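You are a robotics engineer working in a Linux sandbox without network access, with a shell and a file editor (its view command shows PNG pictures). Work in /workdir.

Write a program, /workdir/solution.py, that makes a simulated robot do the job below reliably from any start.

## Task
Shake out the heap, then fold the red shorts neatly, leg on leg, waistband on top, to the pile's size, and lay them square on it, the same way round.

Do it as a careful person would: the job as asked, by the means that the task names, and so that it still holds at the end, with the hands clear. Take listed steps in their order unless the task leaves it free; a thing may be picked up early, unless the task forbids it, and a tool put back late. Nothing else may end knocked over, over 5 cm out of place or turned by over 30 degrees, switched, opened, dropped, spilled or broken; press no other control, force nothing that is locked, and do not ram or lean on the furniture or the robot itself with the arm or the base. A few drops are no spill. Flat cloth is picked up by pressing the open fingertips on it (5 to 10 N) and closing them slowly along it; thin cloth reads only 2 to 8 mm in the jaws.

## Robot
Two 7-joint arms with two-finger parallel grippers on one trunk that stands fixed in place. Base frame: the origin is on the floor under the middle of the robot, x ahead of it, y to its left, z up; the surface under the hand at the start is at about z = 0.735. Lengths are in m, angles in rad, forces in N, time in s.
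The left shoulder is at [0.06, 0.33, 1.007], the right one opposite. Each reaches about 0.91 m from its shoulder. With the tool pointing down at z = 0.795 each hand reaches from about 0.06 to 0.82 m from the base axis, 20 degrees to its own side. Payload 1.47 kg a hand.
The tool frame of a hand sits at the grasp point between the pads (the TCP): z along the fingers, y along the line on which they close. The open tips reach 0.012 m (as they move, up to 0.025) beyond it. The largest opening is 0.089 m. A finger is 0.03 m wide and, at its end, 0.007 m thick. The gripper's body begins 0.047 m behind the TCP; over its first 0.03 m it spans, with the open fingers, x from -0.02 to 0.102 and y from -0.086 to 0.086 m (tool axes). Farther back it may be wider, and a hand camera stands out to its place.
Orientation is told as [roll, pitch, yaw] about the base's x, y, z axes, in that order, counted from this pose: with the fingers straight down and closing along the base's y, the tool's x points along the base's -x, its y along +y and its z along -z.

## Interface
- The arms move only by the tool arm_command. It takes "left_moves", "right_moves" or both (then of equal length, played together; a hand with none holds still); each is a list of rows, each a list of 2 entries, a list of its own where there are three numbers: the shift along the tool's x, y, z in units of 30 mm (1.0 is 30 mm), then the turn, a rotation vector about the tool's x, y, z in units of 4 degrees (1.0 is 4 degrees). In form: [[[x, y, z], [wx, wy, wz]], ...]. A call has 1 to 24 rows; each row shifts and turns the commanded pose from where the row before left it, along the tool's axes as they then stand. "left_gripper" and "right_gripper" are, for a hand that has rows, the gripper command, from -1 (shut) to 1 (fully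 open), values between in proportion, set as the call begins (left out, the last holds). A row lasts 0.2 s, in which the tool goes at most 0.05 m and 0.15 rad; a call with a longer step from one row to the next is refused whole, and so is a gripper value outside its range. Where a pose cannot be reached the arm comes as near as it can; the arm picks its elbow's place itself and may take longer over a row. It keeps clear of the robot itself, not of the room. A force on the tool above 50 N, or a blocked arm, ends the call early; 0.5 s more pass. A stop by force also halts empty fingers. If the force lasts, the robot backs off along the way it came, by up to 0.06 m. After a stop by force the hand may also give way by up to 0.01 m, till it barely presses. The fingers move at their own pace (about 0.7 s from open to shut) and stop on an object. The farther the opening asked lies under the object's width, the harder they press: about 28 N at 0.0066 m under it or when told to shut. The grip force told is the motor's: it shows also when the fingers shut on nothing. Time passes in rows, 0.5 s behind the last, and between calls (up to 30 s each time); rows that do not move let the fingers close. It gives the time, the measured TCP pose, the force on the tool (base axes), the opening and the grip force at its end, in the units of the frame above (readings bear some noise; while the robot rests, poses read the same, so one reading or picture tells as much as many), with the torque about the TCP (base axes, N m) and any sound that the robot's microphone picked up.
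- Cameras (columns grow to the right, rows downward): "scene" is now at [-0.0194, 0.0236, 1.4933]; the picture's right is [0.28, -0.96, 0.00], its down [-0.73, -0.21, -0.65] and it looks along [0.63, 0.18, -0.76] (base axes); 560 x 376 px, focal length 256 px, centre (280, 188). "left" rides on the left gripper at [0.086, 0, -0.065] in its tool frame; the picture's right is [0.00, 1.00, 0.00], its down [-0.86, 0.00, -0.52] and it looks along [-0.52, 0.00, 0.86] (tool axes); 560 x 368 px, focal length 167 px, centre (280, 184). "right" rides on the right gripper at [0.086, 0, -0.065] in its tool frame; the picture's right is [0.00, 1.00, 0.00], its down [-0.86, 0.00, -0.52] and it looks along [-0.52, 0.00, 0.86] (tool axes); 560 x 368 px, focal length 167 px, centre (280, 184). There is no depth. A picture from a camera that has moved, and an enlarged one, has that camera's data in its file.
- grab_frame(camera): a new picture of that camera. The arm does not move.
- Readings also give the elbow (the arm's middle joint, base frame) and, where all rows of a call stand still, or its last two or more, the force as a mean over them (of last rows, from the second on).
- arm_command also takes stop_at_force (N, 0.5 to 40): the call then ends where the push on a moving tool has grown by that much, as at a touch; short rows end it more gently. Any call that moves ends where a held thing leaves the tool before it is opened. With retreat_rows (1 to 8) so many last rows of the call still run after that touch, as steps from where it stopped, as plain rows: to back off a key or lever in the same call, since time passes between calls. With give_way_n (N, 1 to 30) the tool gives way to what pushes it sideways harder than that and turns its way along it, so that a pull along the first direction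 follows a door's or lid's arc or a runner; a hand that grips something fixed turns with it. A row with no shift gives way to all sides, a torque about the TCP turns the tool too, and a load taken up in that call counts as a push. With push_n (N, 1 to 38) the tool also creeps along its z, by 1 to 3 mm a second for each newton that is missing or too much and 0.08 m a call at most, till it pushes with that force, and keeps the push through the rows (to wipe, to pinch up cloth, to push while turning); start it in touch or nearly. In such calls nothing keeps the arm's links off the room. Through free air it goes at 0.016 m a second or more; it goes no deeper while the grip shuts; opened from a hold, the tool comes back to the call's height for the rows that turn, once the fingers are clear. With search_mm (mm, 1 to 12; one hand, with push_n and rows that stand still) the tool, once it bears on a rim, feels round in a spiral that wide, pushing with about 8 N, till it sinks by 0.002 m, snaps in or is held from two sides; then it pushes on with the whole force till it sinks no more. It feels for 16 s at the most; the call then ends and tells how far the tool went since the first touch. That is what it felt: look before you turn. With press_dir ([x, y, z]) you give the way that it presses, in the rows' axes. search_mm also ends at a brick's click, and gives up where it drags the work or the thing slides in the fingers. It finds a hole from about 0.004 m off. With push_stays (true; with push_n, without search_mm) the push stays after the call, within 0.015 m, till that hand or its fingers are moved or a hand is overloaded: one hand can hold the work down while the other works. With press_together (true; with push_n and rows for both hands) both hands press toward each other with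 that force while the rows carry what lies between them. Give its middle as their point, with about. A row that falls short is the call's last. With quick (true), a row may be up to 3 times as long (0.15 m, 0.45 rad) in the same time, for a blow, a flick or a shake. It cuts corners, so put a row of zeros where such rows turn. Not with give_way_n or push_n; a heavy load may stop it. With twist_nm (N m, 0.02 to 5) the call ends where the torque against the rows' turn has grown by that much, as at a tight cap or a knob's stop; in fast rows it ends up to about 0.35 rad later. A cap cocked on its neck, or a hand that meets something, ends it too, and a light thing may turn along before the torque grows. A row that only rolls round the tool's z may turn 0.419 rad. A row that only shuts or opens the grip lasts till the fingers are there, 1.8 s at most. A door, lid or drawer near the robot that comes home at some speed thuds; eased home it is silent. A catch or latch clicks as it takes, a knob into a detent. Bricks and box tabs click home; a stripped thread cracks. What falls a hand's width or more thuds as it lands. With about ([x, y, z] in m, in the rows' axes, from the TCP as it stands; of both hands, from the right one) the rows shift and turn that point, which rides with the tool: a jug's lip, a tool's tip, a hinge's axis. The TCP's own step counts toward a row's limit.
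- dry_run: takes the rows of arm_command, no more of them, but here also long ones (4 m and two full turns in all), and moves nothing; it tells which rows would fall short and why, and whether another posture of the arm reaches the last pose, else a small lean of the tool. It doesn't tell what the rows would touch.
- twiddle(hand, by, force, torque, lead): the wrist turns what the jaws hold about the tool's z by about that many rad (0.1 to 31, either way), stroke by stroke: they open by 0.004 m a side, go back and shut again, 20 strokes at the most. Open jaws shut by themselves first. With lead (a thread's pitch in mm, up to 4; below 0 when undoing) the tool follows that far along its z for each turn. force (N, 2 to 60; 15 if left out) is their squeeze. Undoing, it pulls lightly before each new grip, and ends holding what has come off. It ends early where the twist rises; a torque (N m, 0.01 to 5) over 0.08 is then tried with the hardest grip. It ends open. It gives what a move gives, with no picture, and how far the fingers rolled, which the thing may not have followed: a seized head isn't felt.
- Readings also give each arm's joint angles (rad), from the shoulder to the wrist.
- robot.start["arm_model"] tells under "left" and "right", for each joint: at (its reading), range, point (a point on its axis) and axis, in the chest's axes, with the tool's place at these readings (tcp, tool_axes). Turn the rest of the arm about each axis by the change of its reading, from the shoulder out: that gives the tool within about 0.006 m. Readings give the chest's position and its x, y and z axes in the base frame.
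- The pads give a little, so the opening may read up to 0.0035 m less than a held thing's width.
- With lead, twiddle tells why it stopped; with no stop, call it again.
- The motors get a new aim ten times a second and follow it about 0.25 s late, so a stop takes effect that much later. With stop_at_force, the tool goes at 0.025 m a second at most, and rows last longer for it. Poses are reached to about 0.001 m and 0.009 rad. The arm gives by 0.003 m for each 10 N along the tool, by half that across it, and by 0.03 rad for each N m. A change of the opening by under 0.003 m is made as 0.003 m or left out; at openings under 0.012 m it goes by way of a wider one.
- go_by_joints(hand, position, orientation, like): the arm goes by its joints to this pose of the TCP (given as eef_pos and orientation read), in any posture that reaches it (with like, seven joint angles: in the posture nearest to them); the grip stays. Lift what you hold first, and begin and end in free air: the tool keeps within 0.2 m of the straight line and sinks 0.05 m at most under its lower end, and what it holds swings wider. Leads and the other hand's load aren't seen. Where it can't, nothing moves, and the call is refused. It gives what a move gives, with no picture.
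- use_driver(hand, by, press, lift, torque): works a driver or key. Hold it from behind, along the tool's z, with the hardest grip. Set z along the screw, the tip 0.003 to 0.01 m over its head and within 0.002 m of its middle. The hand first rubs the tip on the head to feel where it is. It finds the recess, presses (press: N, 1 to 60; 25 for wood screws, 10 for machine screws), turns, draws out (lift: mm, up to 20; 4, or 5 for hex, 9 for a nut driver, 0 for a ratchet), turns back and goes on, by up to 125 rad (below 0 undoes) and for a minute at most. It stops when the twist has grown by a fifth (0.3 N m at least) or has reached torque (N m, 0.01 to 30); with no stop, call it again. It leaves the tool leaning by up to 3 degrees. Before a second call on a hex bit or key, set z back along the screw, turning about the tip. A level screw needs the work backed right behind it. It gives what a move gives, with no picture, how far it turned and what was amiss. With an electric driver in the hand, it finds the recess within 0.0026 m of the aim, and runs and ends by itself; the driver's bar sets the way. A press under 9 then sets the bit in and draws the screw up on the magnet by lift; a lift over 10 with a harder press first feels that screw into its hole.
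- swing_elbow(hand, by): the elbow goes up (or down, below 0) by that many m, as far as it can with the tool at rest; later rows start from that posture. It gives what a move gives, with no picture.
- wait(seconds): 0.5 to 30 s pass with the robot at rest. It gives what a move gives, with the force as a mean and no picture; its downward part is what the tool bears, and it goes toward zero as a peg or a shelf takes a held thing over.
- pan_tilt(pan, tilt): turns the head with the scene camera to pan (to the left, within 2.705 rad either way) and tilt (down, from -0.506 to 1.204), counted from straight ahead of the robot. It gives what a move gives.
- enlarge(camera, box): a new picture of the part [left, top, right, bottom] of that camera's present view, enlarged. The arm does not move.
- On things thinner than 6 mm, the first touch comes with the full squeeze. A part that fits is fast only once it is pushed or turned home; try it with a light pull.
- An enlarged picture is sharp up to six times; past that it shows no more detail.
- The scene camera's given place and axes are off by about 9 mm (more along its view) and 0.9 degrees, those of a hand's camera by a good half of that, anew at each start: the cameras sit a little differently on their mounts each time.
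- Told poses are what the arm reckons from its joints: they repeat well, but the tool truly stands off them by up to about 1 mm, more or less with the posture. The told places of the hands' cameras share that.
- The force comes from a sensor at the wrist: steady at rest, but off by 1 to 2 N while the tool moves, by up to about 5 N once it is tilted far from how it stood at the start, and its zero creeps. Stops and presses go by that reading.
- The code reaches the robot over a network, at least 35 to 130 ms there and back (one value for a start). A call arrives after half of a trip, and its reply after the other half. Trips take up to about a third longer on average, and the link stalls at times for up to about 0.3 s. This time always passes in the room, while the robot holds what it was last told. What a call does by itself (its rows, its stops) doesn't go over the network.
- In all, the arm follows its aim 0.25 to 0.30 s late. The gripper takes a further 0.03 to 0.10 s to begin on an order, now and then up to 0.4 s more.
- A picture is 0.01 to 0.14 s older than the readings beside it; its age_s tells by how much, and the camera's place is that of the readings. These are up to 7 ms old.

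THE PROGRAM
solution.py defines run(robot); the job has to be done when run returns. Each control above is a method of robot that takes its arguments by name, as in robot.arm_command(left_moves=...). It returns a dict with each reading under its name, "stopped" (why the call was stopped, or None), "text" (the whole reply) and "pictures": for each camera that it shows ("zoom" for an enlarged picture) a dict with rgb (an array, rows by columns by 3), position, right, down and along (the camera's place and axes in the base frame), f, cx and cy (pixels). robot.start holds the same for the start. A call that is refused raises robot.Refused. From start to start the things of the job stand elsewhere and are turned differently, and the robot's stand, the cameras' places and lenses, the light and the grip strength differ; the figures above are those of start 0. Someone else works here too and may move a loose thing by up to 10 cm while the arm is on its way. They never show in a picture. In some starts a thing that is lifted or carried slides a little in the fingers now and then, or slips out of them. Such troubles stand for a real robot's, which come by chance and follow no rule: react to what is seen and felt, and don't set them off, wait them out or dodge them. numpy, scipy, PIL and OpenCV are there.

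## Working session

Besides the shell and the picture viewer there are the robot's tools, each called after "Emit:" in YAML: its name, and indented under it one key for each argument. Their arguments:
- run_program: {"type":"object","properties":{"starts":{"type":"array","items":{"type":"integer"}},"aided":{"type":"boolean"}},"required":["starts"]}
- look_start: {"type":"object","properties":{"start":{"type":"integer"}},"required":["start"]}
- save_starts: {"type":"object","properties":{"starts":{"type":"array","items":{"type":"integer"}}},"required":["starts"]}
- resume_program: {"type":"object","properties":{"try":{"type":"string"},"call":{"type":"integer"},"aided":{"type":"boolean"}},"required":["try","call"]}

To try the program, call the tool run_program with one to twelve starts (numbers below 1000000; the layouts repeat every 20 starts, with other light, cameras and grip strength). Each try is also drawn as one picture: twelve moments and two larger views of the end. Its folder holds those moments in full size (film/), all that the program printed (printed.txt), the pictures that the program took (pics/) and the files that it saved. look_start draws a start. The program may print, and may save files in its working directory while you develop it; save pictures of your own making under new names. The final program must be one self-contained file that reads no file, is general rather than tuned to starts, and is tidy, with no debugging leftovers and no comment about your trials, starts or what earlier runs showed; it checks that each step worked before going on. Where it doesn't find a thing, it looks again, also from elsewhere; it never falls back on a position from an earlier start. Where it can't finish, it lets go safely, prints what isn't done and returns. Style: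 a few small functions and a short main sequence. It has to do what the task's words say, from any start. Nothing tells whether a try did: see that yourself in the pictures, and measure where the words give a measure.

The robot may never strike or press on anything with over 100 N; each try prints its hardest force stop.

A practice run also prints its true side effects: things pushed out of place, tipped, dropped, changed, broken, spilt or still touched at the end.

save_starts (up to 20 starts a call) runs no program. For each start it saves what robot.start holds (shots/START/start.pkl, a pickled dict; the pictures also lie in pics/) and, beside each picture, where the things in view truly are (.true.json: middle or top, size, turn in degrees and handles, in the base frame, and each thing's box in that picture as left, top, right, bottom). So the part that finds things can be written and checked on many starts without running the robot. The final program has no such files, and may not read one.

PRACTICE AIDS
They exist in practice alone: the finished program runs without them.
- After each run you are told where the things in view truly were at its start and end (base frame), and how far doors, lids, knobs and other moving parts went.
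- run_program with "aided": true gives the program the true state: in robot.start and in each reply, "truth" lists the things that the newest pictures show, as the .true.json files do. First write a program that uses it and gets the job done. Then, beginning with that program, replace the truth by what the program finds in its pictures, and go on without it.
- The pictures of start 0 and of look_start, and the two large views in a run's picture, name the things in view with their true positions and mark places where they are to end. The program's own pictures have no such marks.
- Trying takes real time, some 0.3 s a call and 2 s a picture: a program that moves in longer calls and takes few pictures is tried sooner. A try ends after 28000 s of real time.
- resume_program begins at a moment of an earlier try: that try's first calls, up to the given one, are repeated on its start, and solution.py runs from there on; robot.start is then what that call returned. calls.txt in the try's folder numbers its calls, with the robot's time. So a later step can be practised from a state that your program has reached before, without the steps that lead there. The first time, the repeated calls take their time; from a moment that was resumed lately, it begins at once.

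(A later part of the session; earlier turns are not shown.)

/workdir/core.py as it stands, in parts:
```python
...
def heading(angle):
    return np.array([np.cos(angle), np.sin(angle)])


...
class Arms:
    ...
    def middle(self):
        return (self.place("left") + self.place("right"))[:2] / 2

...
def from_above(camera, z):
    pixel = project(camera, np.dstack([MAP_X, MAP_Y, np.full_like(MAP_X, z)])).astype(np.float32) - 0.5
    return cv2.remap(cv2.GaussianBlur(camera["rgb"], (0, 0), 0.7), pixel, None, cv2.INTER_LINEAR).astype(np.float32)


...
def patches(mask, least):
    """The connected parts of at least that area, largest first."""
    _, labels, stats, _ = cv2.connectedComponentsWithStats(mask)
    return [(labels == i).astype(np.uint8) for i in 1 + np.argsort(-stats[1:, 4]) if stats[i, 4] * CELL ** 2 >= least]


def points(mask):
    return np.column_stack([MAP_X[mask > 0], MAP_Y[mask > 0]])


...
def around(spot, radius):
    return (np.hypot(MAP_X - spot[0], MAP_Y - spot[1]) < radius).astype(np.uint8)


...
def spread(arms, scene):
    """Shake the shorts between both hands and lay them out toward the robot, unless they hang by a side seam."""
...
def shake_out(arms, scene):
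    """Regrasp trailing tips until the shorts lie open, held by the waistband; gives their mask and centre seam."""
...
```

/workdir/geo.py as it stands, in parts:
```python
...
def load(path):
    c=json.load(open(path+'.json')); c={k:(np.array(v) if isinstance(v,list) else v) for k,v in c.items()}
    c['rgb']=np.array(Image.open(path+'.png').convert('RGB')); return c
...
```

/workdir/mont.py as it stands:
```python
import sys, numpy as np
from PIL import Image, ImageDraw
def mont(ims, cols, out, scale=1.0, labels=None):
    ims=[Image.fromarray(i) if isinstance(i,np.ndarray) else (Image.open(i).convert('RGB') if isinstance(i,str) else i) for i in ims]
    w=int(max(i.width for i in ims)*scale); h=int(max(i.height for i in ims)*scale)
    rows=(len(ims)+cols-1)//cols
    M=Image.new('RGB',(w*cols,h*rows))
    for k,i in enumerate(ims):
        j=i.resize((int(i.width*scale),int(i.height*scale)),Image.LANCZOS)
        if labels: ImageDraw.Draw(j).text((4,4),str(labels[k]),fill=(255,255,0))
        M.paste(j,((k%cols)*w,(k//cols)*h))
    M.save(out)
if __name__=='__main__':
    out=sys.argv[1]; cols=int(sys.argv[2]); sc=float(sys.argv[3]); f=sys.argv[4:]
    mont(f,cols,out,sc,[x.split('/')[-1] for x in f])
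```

View /workdir/view/a.png

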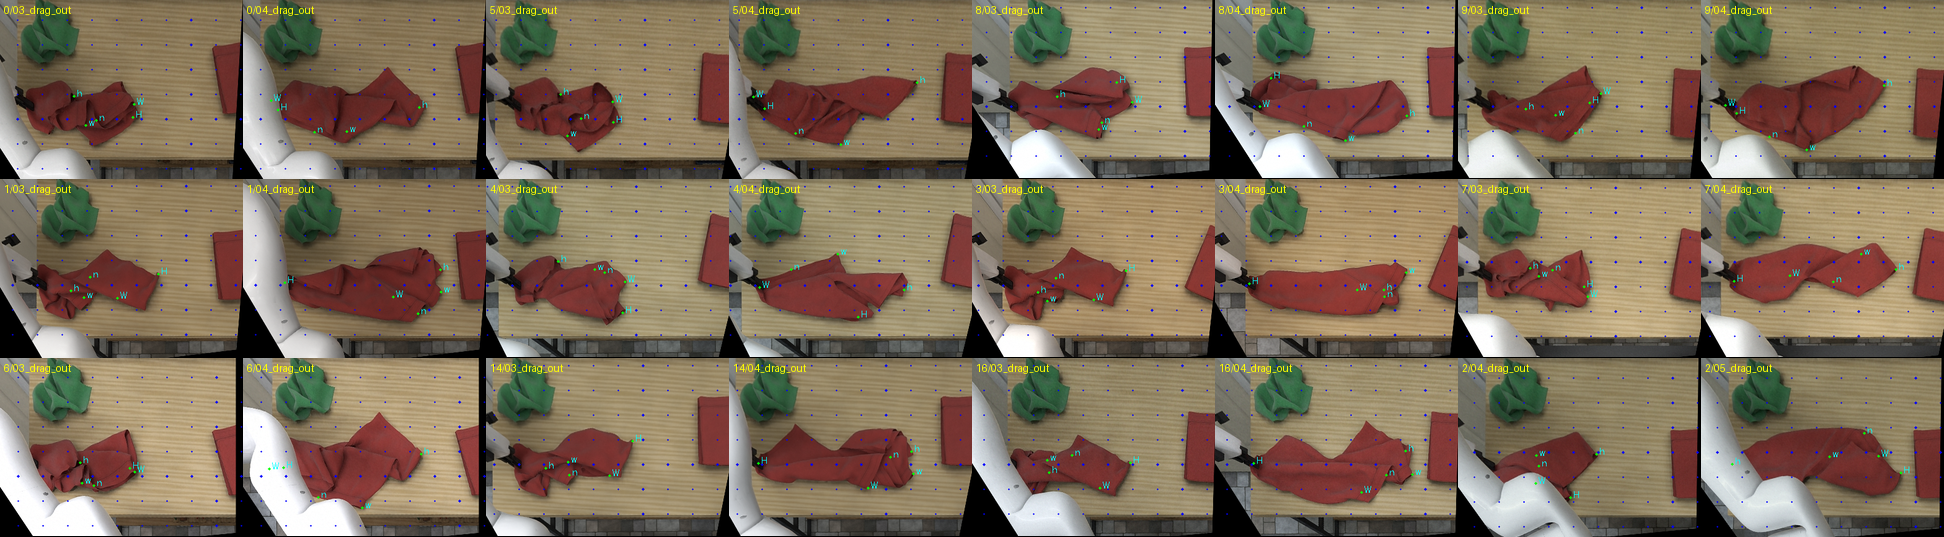

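```bash
cd /workdir && cat mock.py | head -60; python3 - <<'E'
import pickle,numpy as np,glob,core as C,json
for n in range(20):
    t=json.load(open(glob.glob(f'shots/{n}/pics/*scene.true.json')[0]))
    t=t if isinstance(t,list) else t.get('things',t)
    if n==0: print([ (x['name'],list(x)) for x in t])
    tw=[x for x in t if 'towel' in x['name']]; p=[x for x in t if 'folded' in x['name'] and x['centre'][2]>0.75][0]
    a=np.radians(p['yaw']+90); u=C.heading(a); v=C.heading(a+np.pi/2); c=np.array(p['centre'][:2])-0.139*u+0.1585*v
    pl=max(c[1],(c+0.27*u)[1])
    T=np.array(tw[0]['corners']) if tw else np.zeros((1,3))
    print(n,f"pile ang {np.degrees(a):5.0f} corner {c.round(3)} left {pl:.3f} towel x {T[:,0].min():.2f}..{T[:,0].max():.2f} y {T[:,1].min():.2f}..{T[:,1].max():.2f} gap {T[:,1].min()-pl:.2f}")
E
```

```text
"""kinematic stand-in: checks reach, joint limits, link clearance and the program's logic"""
import os, pickle, sys, inspect, numpy as np, cv2
from scipy.spatial.transform import Rotation as R_
import core as C
S0=pickle.load(open('shots/0/start.pkl','rb')); LAY=pickle.load(open('layouts.pkl','rb'))
GAP=[.56,.46,.53,.56,.56,.56,.5,.53,.56,.6,.49,.52,.51,.52,.58,.52,.49,.55,.56,.5]
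CH=np.array([0,0,1.007])
def rod(a,t):
    K=np.array([[0,-a[2],a[1]],[a[2],0,-a[0]],[-a[1],a[0],0]]); return np.eye(3)+np.sin(t)*K+(1-np.cos(t))*K@K
class Arm:
    def __init__(s,h):
        m=S0['arm_model'][h]; s.h=h; s.q0=np.array(m['at']); s.P=np.array(m['point'])+CH; s.A=np.array(m['axis']); s.A/=np.linalg.norm(s.A,axis=1)[:,None]
        s.lim=np.array(m['range']); s.t=np.array(m['tcp'])+CH; s.R=R_.from_matrix(np.array(m['tool_axes']).T).as_matrix(); s.q=s.q0.copy()
    def fk(s,q):
        R=np.eye(3); t=np.zeros(3); P=[];A=[]
        for i in range(7):
            P.append(R@s.P[i]+t); A.append(R@s.A[i]); Q=rod(s.A[i],q[i]-s.q0[i]); t=t+R@(s.P[i]-Q@s.P[i]); R=R@Q
        return R@s.t+t,R@s.R,np.array(P),np.array(A)
    def ik(s,p,R):
        q=s.q.copy()
        for it in range(40):
            x,Q,P,A=s.fk(q); e=np.r_[p-x,0.3*R_.from_matrix(R@Q.T).as_rotvec()]
            if np.linalg.norm(e)<3e-4 and it>3: break
            J=np.vstack([np.cross(A,x-P).T,0.3*A.T]); Ji=J.T@np.linalg.inv(J@J.T+1e-4*np.eye(6))
            d=Ji@e
            if it<3: d+=(np.eye(7)-Ji@J)@(-0.3*q*np.array([0,0,1,0,0.2,0,0]))
            q=np.clip(q+np.clip(d,-0.2,0.2),s.lim[:,0]+0.03,s.lim[:,1]-0.03)
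        s.q=q; return np.linalg.norm(e)
    def caps(s):
        x,Q,P,A=s.fk(s.q)
        return [(P[0],P[3],0.06),(P[3],P[4],0.05),(P[4],x-0.247*Q[:,2],0.05),(x-0.247*Q[:,2],x-0.08*Q[:,2],0.045),(x-0.06*Q[:,2]+0.04*Q[:,1],x-0.06*Q[:,2]-0.04*Q[:,1],0.03),(x-0.07*Q[:,2],x-0.07*Q[:,2]+0.08*Q[:,0],0.025)]
U=np.linspace(0,1,12)[:,None]
def cd(a,b): return np.linalg.norm((a[0]+U*(a[1]-a[0]))[:,None]-(b[0]+U*(b[1]-b[0]))[None],axis=-1).min()-a[2]-b[2]
class Robot:
    class Refused(Exception): pass
    def __init__(s,st,verbose):
        s.a={h:Arm(h) for h in C.HANDS}; s.op={h:0.089 for h in C.HANDS}; s.t=0; s.v=verbose; s.st=st; s.taut=0.66; s.start=s.read(None); s.L=LAY[st]
    def read(s,stop,push=0):
        d=dict(t=s.t,stopped=stop)
        for h,a in s.a.items():
            x,Q,_,_=a.fk(a.q); d[h+'_eef_pos']=x.tolist(); d[h+'_orientation']=R_.from_matrix(Q@np.diag([-1.,1,-1])).as_euler('xyz').tolist()
            d[h+'_opening']=s.op[h]; d[h+'_wrist_force']=[0,0,push]; d[h+'_joint angles']=a.q.tolist()
        return d
    def go_by_joints(s,hand,position,orientation,like):
        a=s.a[hand]; x,Q,_,_=a.fk(a.q); a.q=np.array(like); a.ik(x,Q); return s.read(None)
    def arm_command(s,**k):
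        tag='/'.join(x.function for x in inspect.stack(0)[2:6][::-1] if x.function not in('run','move','<module>','main'))
        hs=[h for h in C.HANDS if h+'_moves' in k]; n=len(k[hs[0]+'_moves']); assert 1<=n<=24 and all(len(k[h+'_moves'])==n for h in hs)
        cur={h:s.a[h].fk(s.a[h].q)[:2] for h in hs}; f=3 if k.get('quick') else 1; stop=None; worst=dict(err=0,arm=9,body=9,low=9,wall=9,dq=0)
        for i in range(n):
            d0=np.linalg.norm(s.a['left'].fk(s.a['left'].q)[0]-s.a['right'].fk(s.a['right'].q)[0])
            for h in hs:
                v,w=map(np.array,k[h+'_moves'][i]); v=v*0.03; w=np.radians(4*w)
                assert np.linalg.norm(v)<=0.05*f and np.linalg.norm(w)<=0.15*f,(v,w)
                if 'stop_at_force' in k: v=v*min(1,max(0.0,s.taut-0.035-d0)/2/max(np.linalg.norm(v),1e-9))
                p,Q=cur[h]; cur[h]=(p+Q@v,Q@R_.from_rotvec(w).as_matrix()); q=s.a[h].q.copy()
                worst['err']=max(worst['err'],s.a[h].ik(*cur[h])); worst['dq']=max(worst['dq'],abs(q-s.a[h].q).max())
            cl,cr=s.a['left'].caps(),s.a['right'].caps()
            worst['arm']=min(worst['arm'],min(cd(a,b) for a in cl for b in cr))
            body=[(np.array([0.06,y,0.7]),np.array([0.06,y,1.0]),0.065) for y in(0.33,-0.33)]+[(np.array([-0.05,0,1.0]),np.array([-0.05,0,1.5]),0.06)]
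[('red football shorts', ['name', 'centre', 'corners', 'top_z', 'own_corners', 'lies_open', 'neck', 'box']), ('folded red shorts', ['name', 'centre', 'size', 'yaw', 'tilt', 'foot_top_z', 'box']), ('folded red shorts', ['name', 'centre', 'size', 'yaw', 'tilt', 'foot_top_z', 'box'])]
0 pile ang    11 corner [ 0.5   -0.137] left -0.085 towel x 0.00..0.00 y 0.00..0.00 gap 0.09
1 pile ang     7 corner [ 0.422 -0.138] left -0.105 towel x 0.00..0.00 y 0.00..0.00 gap 0.10
2 pile ang     4 corner [ 0.301 -0.01 ] left 0.009 towel x 0.00..0.00 y 0.00..0.00 gap -0.01
3 pile ang   -20 corner [ 0.467 -0.131] left -0.131 towel x 0.00..0.00 y 0.00..0.00 gap 0.13
4 pile ang    -9 corner [ 0.497 -0.25 ] left -0.250 towel x 0.00..0.00 y 0.00..0.00 gap 0.25
5 pile ang    -3 corner [ 0.476 -0.215] left -0.215 towel x 0.00..0.00 y 0.00..0.00 gap 0.22
6 pile ang    16 corner [ 0.404 -0.06 ] left 0.014 towel x 0.00..0.00 y 0.00..0.00 gap -0.01
7 pile ang    -9 corner [ 0.351 -0.219] left -0.219 towel x 0.00..0.00 y 0.00..0.00 gap 0.22
8 pile ang     4 corner [ 0.441 -0.016] left 0.003 towel x 0.00..0.00 y 0.00..0.00 gap -0.00
9 pile ang    -2 corner [ 0.365 -0.12 ] left -0.120 towel x 0.00..0.00 y 0.00..0.00 gap 0.12
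10 pile ang    -7 corner [ 0.545 -0.152] left -0.152 towel x 0.00..0.00 y 0.00..0.00 gap 0.15
11 pile ang   -21 corner [ 0.547 -0.122] left -0.122 towel x 0.00..0.00 y 0.00..0.00 gap 0.12
12 pile ang    20 corner [ 0.407 -0.267] left -0.174 towel x 0.00..0.00 y 0.00..0.00 gap 0.17
13 pile ang    21 corner [ 0.365 -0.237] left -0.140 towel x 0.00..0.00 y 0.00..0.00 gap 0.14
14 pile ang     2 corner [ 0.482 -0.23 ] left -0.221 towel x 0.00..0.00 y 0.00..0.00 gap 0.22
15 pile ang    -9 corner [ 0.509 -0.129] left -0.129 towel x 0.00..0.00 y 0.00..0.00 gap 0.13
16 pile ang    -2 corner [ 0.419 -0.013] left -0.013 towel x 0.00..0.00 y 0.00..0.00 gap 0.01
17 pile ang    16 corner [ 0.453 -0.163] left -0.089 towel x 0.00..0.00 y 0.00..0.00 gap 0.09
18 pile ang     5 corner [ 0.469 -0.193] left -0.170 towel x 0.00..0.00 y 0.00..0.00 gap 0.17
19 pile ang     2 corner [ 0.47  -0.117] left -0.108 towel x 0.00..0.00 y 0.00..0.00 gap 0.11
```

```bash
cd /workdir && python3 - <<'E'
import pickle,numpy as np,glob,core as C
for f in sorted(glob.glob('runs/01[12]_start*/look*shake_out.pkl')+glob.glob('runs/011_start*/look*spread.pkl')):
    d=pickle.load(open(f,'rb')); n=d['now']
    L,R=np.array(n['left_eef_pos']),np.array(n['right_eef_pos'])
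    if np.linalg.norm(L-R)>0.42 or d['mask'] is None: continue
    cloth=np.unpackbits(d['mask'])[:400*720].reshape(400,720); middle=(L+R)[:2]/2
    band, gap = C.points(cloth & C.around(middle, 0.07)), C.points(C.around(middle + [0.31, 0], 0.1) > cloth)
    t=[t for t in d['truth'] if 'football' in t['name']][0]
    if len(band)<10 or len(gap)<10: print(f,'none',len(band),len(gap)); continue
    waist = np.array([np.percentile(band[:, 0], 1), middle[1]]); crotch = gap[gap[:, 0] < gap[:, 0].min() + 0.008].mean(0)
    s=d['scene']
    print(f[5:],f"area {cloth.sum()*C.CELL**2:.3f} band {len(band)} gap {len(gap)} waist-mid {(waist-middle).round(3)} crotch {(crotch-waist).round(3)} far {C.points(cloth)[:,0].max()-waist[0]:.3f} open {t['lies_open']} near {s['near']:.3f} lane {s['lane']:.3f} pl {s['pile_left']:.3f} neck-mid {(t['neck'][:2]-middle).round(3)}")
E
grep -n "pinch_in_line" runs/012_start2/log.txt | cut -c1-330 | head; grep -n "pinch_in_line" runs/012_start8/log.txt | cut -c1-330 | head -8
```

```text
011_start14/look07_spread.pkl area 0.184 band 1252 gap 1922 waist-mid [-0.001  0.   ] crotch [0.242 0.009] far 0.448 open 0.83 near 0.290 lane 0.066 pl -0.225 neck-mid [-0.01   0.008]
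011_start14/look12_spread.pkl area 0.168 band 1095 gap 1954 waist-mid [0.005 0.   ] crotch [ 0.24  -0.005] far 0.438 open 0.76 near 0.290 lane 0.066 pl -0.225 neck-mid [-0.004 -0.005]
011_start16/look07_spread.pkl area 0.172 band 1206 gap 1509 waist-mid [0.003 0.   ] crotch [ 0.242 -0.025] far 0.460 open 0.8 near 0.290 lane 0.221 pl -0.012 neck-mid [ 0.001 -0.019]
011_start16/look12_spread.pkl area 0.163 band 1042 gap 1374 waist-mid [0.005 0.   ] crotch [ 0.242 -0.028] far 0.438 open 0.77 near 0.290 lane 0.221 pl -0.012 neck-mid [ 0.003 -0.011]
011_start2/look08_spread.pkl area 0.170 band 1320 gap 1541 waist-mid [-0.004  0.   ] crotch [0.23 0.  ] far 0.440 open 0.8 near 0.240 lane 0.256 pl 0.005 neck-mid [0.023 0.003]
011_start2/look10_spread.pkl area 0.172 band 1340 gap 1467 waist-mid [-0.005  0.   ] crotch [0.233 0.002] far 0.435 open 0.82 near 0.240 lane 0.256 pl 0.005 neck-mid [0.023 0.013]
011_start3/look07_spread.pkl area 0.197 band 1033 gap 1492 waist-mid [0.009 0.   ] crotch [0.238 0.004] far 0.450 open 0.86 near 0.290 lane 0.109 pl -0.138 neck-mid [-0.004 -0.01 ]
011_start5/look09_spread.pkl area 0.166 band 1210 gap 1869 waist-mid [0.001 0.   ] crotch [ 0.242 -0.003] far 0.438 open 0.73 near 0.340 lane 0.066 pl -0.220 neck-mid [ 0.009 -0.005]
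011_start7/look09_spread.pkl area 0.159 band 1637 gap 1865 waist-mid [-0.018  0.   ] crotch [ 0.235 -0.008] far 0.440 open 0.79 near 0.195 lane 0.041 pl -0.225 neck-mid [0.003 0.002]
011_start8/look06_spread.pkl area 0.174 band 1211 gap 1750 waist-mid [0.001 0.   ] crotch [0.242 0.065] far 0.463 open 0.78 near 0.290 lane 0.228 pl -0.002 neck-mid [ 0.    -0.005]
011_start8/look11_spread.pkl area 0.162 band 1018 gap 1637 waist-mid [0.006 0.   ] crotch [ 0.232 -0.025] far 0.450 open 0.73 near 0.290 lane 0.228 pl -0.002 neck-mid [ 0.006 -0.017]
011_start9/look07_spread.pkl area 0.173 band 1039 gap 1564 waist-mid [0.007 0.   ] crotch [ 0.235 -0.022] far 0.445 open 0.83 near 0.287 lane 0.166 pl -0.120 neck-mid [ 0.005 -0.011]
011_start9/look12_spread.pkl area 0.168 band 1209 gap 1658 waist-mid [0.002 0.   ] crotch [0.227 0.006] far 0.438 open 0.77 near 0.287 lane 0.166 pl -0.120 neck-mid [0.007 0.004]
012_start0/look13_shake_out.pkl area 0.172 band 998 gap 1301 waist-mid [0.009 0.   ] crotch [0.247 0.019] far 0.453 open 0.78 near 0.340 lane 0.183 pl -0.090 neck-mid [-0.006  0.009]
012_start1/look11_shake_out.pkl area 0.170 band 1171 gap 833 waist-mid [0.004 0.   ] crotch [ 0.225 -0.014] far 0.443 open 0.77 near 0.287 lane 0.121 pl -0.110 neck-mid [ 0.006 -0.012]
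012_start1/look15_shake_out.pkl area 0.169 band 1138 gap 1582 waist-mid [0.005 0.   ] crotch [ 0.23  -0.012] far 0.453 open 0.79 near 0.287 lane 0.121 pl -0.110 neck-mid [ 0.001 -0.009]
012_start14/look08_shake_out.pkl area 0.181 band 1073 gap 1828 waist-mid [0.007 0.   ] crotch [ 0.232 -0.001] far 0.443 open 0.8 near 0.290 lane 0.064 pl -0.227 neck-mid [-0.004 -0.003]
012_start16/look11_shake_out.pkl area 0.183 band 1128 gap 1078 waist-mid [0.006 0.   ] crotch [0.259 0.001] far 0.460 open 0.82 near 0.290 lane 0.221 pl -0.012 neck-mid [ 0.003 -0.01 ]
012_start2/look07_shake_out.pkl area 0.185 band 1287 gap 1472 waist-mid [-0.001  0.   ] crotch [0.252 0.012] far 0.460 open 0.86 near 0.240 lane 0.256 pl 0.005 neck-mid [ 0.006 -0.017]
012_start3/look09_shake_out.pkl area 0.198 band 1115 gap 1461 waist-mid [0.006 0.   ] crotch [0.252 0.008] far 0.463 open 0.87 near 0.290 lane 0.110 pl -0.135 neck-mid [ 0.001 -0.009]
012_start6/look10_shake_out.pkl area 0.173 band 1240 gap 1787 waist-mid [-0.003  0.   ] crotch [0.247 0.003] far 0.445 open 0.81 near 0.338 lane 0.259 pl 0.012 neck-mid [-0.02 -0.  ]
012_start7/look06_shake_out.pkl area 0.179 band 1365 gap 1624 waist-mid [-0.006  0.   ] crotch [ 0.252 -0.001] far 0.450 open 0.83 near 0.195 lane 0.040 pl -0.225 neck-mid [ 0.    -0.011]
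012_start8/look12_shake_out.pkl area 0.162 band 1184 gap 1581 waist-mid [0.002 0.   ] crotch [0.252 0.018] far 0.473 open 0.73 near 0.290 lane 0.228 pl -0.002 neck-mid [-0.002 -0.008]
152:#75 [fold_leg_on_leg/pinch_in_line/move] t=167.3 w=1709 l:[0.693, 0.283, 0.769, 0.049, -0.001, -0.648] F=[0.1, 0.1, -1.0] op=0.0111 r:[0.291, 0.082, 0.815, 1.51, -0.095, 0.332] F=[-0.5, -0.4, -0.3] op=0.0577 
154:#76 [pinch_in_line/pinch/gather/move] t=171.4 w=1745 l:[0.693, 0.283, 0.769, 0.049, -0.001, -0.648] F=[-0.3, -0.2, -1.1] op=0.0111 r:[0.315, 0.239, 0.805, 0.21, 0.295, 0.049] F=[-0.1, -0.3, 0.5] op=0.0577 
157:#77 [fold_leg_on_leg/pinch_in_line/_snap] enlarge
249:#121 [fold_leg_on_leg/pinch_in_line/move] t=267.8 w=3015 l:[0.749, 0.265, 0.768, 0.069, -0.0, -0.65] F=[-0.4, 0.5, 0.3] op=0.0047 r:[0.34, 0.053, 0.814, 1.545, -0.094, 0.366] F=[-0.2, -0.1, 0.3] op=0.0573 
251:#122 [pinch_in_line/pinch/gather/move] t=272.3 w=3071 l:[0.749, 0.265, 0.768, 0.069, -0.0, -0.65] F=[-0.5, 0.3, 0.2] op=0.0047 r:[0.367, 0.227, 0.77, 0.074, 0.348, 0.026] F=[-0.1, 0.5, 0.2] op=0.0573 
259:#126 [fold_leg_on_leg/pinch_in_line/_snap] enlarge
```

```bash
cd /workdir && sed -n 60,140p mock.py; cat t_lane.py; grep -n "#76 " runs/012_start2/log.txt | cut -c300-600
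```

```text
            body=[(np.array([0.06,y,0.7]),np.array([0.06,y,1.0]),0.065) for y in(0.33,-0.33)]+[(np.array([-0.05,0,1.0]),np.array([-0.05,0,1.5]),0.06)]
            worst['body']=min(worst['body'],min(cd(a,b) for a in cl[2:]+cr[2:] for b in body))
            worst['low']=min(worst['low'],min(min(a[0][2],a[1][2])-a[2]-0.735 for a in cl[1:]+cr[1:]))
            worst['wall']=min(worst['wall'],s.L['x0']+0.65-max(max(cur[h][0][0]+0.025 for h in hs),max(max(a[0][0],a[1][0])+a[2] for a in cl+cr)))
            s.t+=0.2
            if 'stop_at_force' in k and np.linalg.norm(cur['left'][0]-cur['right'][0])>s.taut-0.04: stop='asked'; break
        s.t+=0.6
        for h in hs:
            if h+'_gripper' in k: assert -1<=k[h+'_gripper']<=1; s.op[h]=max(0.004,(k[h+'_gripper']+1)/2*0.089)
        bad=worst['err']>0.005 or worst['arm']<0.03 or worst['body']<0.02 or worst['low']<0.015 or worst['wall']<0.06 or worst['dq']>0.7
        r=s.read(stop,k.get('push_n',0))
        if bad and 'stay' not in tag or s.v:
            A=C.Arms(s); A.now=r
            print(s.st,'BAD' if bad else '   ',f'{s.t:5.1f}',tag,{a:round(float(b),3) for a,b in worst.items()},*[f"{h[0]}{np.round(A.pose(h),2).tolist()} q{np.round(s.a[h].q,1).tolist()}" for h in hs])
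        return r
class Scene:
    def __init__(s,robot,arms):
        L=robot.L; s.r=robot; s.arms=arms; s.near=L['x0']; s.left=L['y1']; u=C.heading(L['A']); v=C.heading(L['A']+np.pi/2)
        s.pile_angle=L['A']; s.pile_corner=L['C']-0.133*u+0.161*v; s.pile_left=max(s.pile_corner[1],(s.pile_corner+0.257*u)[1]); s.n={}; s.lane=s.pile_left+GAP[robot.st]/2
        s.pile=C.filled([s.pile_corner,s.pile_corner+0.257*u,s.pile_corner+0.257*u-0.3*v,s.pile_corner-0.3*v]); s.table=C.filled([[s.near,s.left],[s.near+0.65,s.left],[s.near+.65,s.left-1.3],[s.near,s.left-1.3]])
        for left, right in (([0.45, 0.42, 0.91], [0.42, -0.02, 0.93]), ([0.62, 0.2, 0.93], [0.6, -0.2, 0.91]),([0.42, 0.1, 0.93], [0.42, -0.42, 0.91])):
            arms.move({"left": [*left, -1.1, 0.4, -0.8], "right": [*right, 1.1, 0.4, 0.8]}, grip=-1)
        arms.park()
    def measure_pile(s): pass
    def shorts(s,*a,**k):
        f=inspect.stack(0)[1].function; s.n[f]=n=s.n.get(f,0)+1; l=s.arms.place('left')[:2]; r=s.arms.place('right')[:2]; A=np.array
        if f=='grasp_heap': P=[A([s.near+0.24,s.pile_left+0.2])+0.11*C.heading(a) for a in np.arange(0,6.2,0.3)]
        if f=='drag_out': L=0.45 if n==1 else 0.62; P=[l,l+[0.08,-L+0.08],l+[0,-L],l+[-0.08,-L+0.08]]; s.r.taut=0.7
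        def opened(c,g): return [c+[-.01,.19],c+[0.45,0.26],c+[0.45,g],c+[0.26,0.01],c+[0.26,-0.01],c+[0.45,-g],c+[0.45,-0.26],c+[-.01,-.19]]
        if f=='draw_near': P=[p+[l[0]-s.l[0],0] for p in s.P]
        if f=='shake_out':
            c=(l+r)/2; s.c=c
            P=[l,r+[0.44,0.17],r] if n==1 else [l,l+[0.44,-0.17],r] if n==2 else [l,c+[0.46,0.19],c+[0.46,-0.19],r] if n==3 else opened(c,0.048)
            s.r.taut=0.7 if n<3 else 0.39; s.l,s.rr,s.P=l,r,P
            if n==2: s.r.taut=0.75
        if f=='pinch_inner_hems': P=opened(s.c,0.02); s.r.taut=0.45
        if f=='folded_piece':
            T=-np.pi/2+0.1; u=C.heading(T); v=C.heading(T+np.pi/2); N=A([min(0.66,s.near+0.42)+0.03,s.pile_left+0.045]); P=[N,N-0.27*u,N-0.46*u-0.045*v,N-0.46*u-0.285*v,N-0.27*u-0.27*v,N-0.19*v]
        return C.filled(P)&s.table
C.Scene=Scene
if __name__=='__main__':
    sts=[int(a) for a in sys.argv[1:]] or range(20)
    for st in sts:
        r=Robot(st,len(sts)==1); C.ATTEMPTS=1; C.VARIANT=int(os.environ.get('V',0)); C.run(r); print(st,'done',round(r.t))
import glob,json,sys,numpy as np,core as C,geo,cv2,os
from mont import mont
ims=[]
for r in sorted(glob.glob(sys.argv[1])):
    cam=geo.load(sorted(glob.glob(r+'/pics/*scene.png'))[2][:-4])
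    class R: 
        def grab_frame(s,camera): return {'pictures':{'scene':cam}}
    sc=C.Scene.__new__(C.Scene); sc.robot=R(); sc.error=np.zeros(6); sc.measure_pile=lambda:None; sc.survey()
    print(r[-12:],round(sc.near,2),round(sc.left,2),round(sc.pile_left,2),'gap',round(2*(sc.lane-sc.pile_left),2))
    top=C.from_above(cam,C.TABLE); free=C.table_top(top); o=top.astype(np.uint8).copy()
    cv2.drawContours(o,cv2.findContours(free,cv2.RETR_LIST,cv2.CHAIN_APPROX_NONE)[0],-1,(0,255,255),1); ims.append(o)
mont(ims,4,'view/a.png',0.6)
```

```bash
cd /workdir && ls runs | sed 's/_start/ /' | awk '{a[$1]=a[$1]" "$2} END{for(k in a) print k":"a[k]}' | sort; python3 - <<'E'
import glob,numpy as np,core as C,geo,cv2
for n in range(20):
    rs=[r for r in sorted(glob.glob(f'runs/*_start{n}')) if len(glob.glob(r+'/pics/*scene.png'))>2 and int(r[5:8])>=6]
    if rs: f=sorted(glob.glob(rs[-1]+'/pics/*scene.png'))[2]
    else: f=glob.glob(f'shots/{n}/pics/*scene.png')[0]
    cam=geo.load(f[:-4]); top=C.from_above(cam,C.TABLE)
    g=((top[...,1]>1.25*top[...,0])&(top[...,1]>30)).astype(np.uint8); g=C.patches(g,0.003)
    import pickle; L=pickle.load(open('layouts.pkl','rb'))[n]; u=C.heading(L['A']); v=C.heading(L['A']+np.pi/2); c=L['C']-0.133*u+0.161*v; pl=max(c[1],(c+0.257*u)[1])
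    if not g: print(n,'no towel',f); continue
    P=C.points(g[0])-[L['x0'],pl]
    print(n,f"near {L['x0']:.3f} left-pl {L['y1']-pl:.2f} pile depth {c[0]-L['x0']:.2f} towel y0 {P[:,1].min():.2f} depth0 {P[:,0].min():.2f}; min depth for y<0.52: {P[P[:,1]<0.52,0].min(initial=9):.2f} y<0.56: {P[P[:,1]<0.56,0].min(initial=9):.2f}; min y for depth<0.47: {P[P[:,0]<0.47,1].min(initial=9):.2f}", 'survey' if rs else 'start')
E
```

```text
002: 1
003: 0
004: 0 1 4
005: 0 1 10 12 2 3 4 5 6 7 8 9
006: 0 1 10 11 12 14 2 3 4 5 6 7
007: 0 1 10 11 12 13 2 3 4 5 6 7
008: 0 1 11 12 13 14 2 5 6 7 8 9
009: 5
010: 12
011: 0 1 14 16 2 3 4 5 6 7 8 9
012: 0 1 14 16 2 3 4 5 6 7 8 9
0 near 0.333 left-pl 0.78 pile depth 0.17 towel y0 0.52 depth0 0.42; min depth for y<0.52: 9.00 y<0.56: 0.45; min y for depth<0.47: 0.54 survey
1 near 0.275 left-pl 0.70 pile depth 0.15 towel y0 0.45 depth0 0.41; min depth for y<0.52: 0.44 y<0.56: 0.42; min y for depth<0.47: 0.46 survey
2 near 0.222 left-pl 0.72 pile depth 0.08 towel y0 0.49 depth0 0.38; min depth for y<0.52: 0.42 y<0.56: 0.41; min y for depth<0.47: 0.49 survey
3 near 0.300 left-pl 0.72 pile depth 0.17 towel y0 0.48 depth0 0.39; min depth for y<0.52: 0.42 y<0.56: 0.42; min y for depth<0.47: 0.49 survey
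4 near 0.265 left-pl 0.81 pile depth 0.24 towel y0 0.57 depth0 0.39; min depth for y<0.52: 9.00 y<0.56: 9.00; min y for depth<0.47: 0.58 survey
5 near 0.327 left-pl 0.81 pile depth 0.16 towel y0 0.57 depth0 0.39; min depth for y<0.52: 9.00 y<0.56: 9.00; min y for depth<0.47: 0.57 survey
6 near 0.330 left-pl 0.72 pile depth 0.08 towel y0 0.48 depth0 0.38; min depth for y<0.52: 0.41 y<0.56: 0.41; min y for depth<0.47: 0.49 survey
7 near 0.205 left-pl 0.78 pile depth 0.15 towel y0 0.54 depth0 0.39; min depth for y<0.52: 9.00 y<0.56: 0.44; min y for depth<0.47: 0.55 survey
8 near 0.280 left-pl 0.70 pile depth 0.17 towel y0 0.46 depth0 0.39; min depth for y<0.52: 0.42 y<0.56: 0.41; min y for depth<0.47: 0.47 survey
9 near 0.300 left-pl 0.81 pile depth 0.07 towel y0 0.57 depth0 0.39; min depth for y<0.52: 9.00 y<0.56: 9.00; min y for depth<0.47: 0.57 survey
10 near 0.338 left-pl 0.74 pile depth 0.21 towel y0 0.49 depth0 0.39; min depth for y<0.52: 0.43 y<0.56: 0.43; min y for depth<0.47: 0.50 survey
11 near 0.290 left-pl 0.77 pile depth 0.26 towel y0 0.53 depth0 0.39; min depth for y<0.52: 9.00 y<0.56: 0.42; min y for depth<0.47: 0.53 survey
12 near 0.303 left-pl 0.76 pile depth 0.11 towel y0 0.51 depth0 0.38; min depth for y<0.52: 0.48 y<0.56: 0.42; min y for depth<0.47: 0.52 survey
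13 near 0.295 left-pl 0.75 pile depth 0.08 towel y0 0.50 depth0 0.40; min depth for y<0.52: 0.46 y<0.56: 0.43; min y for depth<0.47: 0.52 survey
14 near 0.273 left-pl 0.81 pile depth 0.21 towel y0 0.57 depth0 0.39; min depth for y<0.52: 9.00 y<0.56: 9.00; min y for depth<0.47: 0.58 survey
15 near 0.282 left-pl 0.75 pile depth 0.23 towel y0 0.52 depth0 0.39; min depth for y<0.52: 9.00 y<0.56: 0.43; min y for depth<0.47: 0.52 start
16 near 0.292 left-pl 0.74 pile depth 0.13 towel y0 0.49 depth0 0.40; min depth for y<0.52: 0.44 y<0.56: 0.43; min y for depth<0.47: 0.50 survey
17 no towel shots/17/pics/000_scene.png
18 near 0.280 left-pl 0.81 pile depth 0.19 towel y0 0.57 depth0 0.39; min depth for y<0.52: 9.00 y<0.56: 9.00; min y for depth<0.47: 0.57 start
19 near 0.285 left-pl 0.76 pile depth 0.19 towel y0 0.50 depth0 0.39; min depth for y<0.52: 0.46 y<0.56: 0.42; min y for depth<0.47: 0.52 start
```

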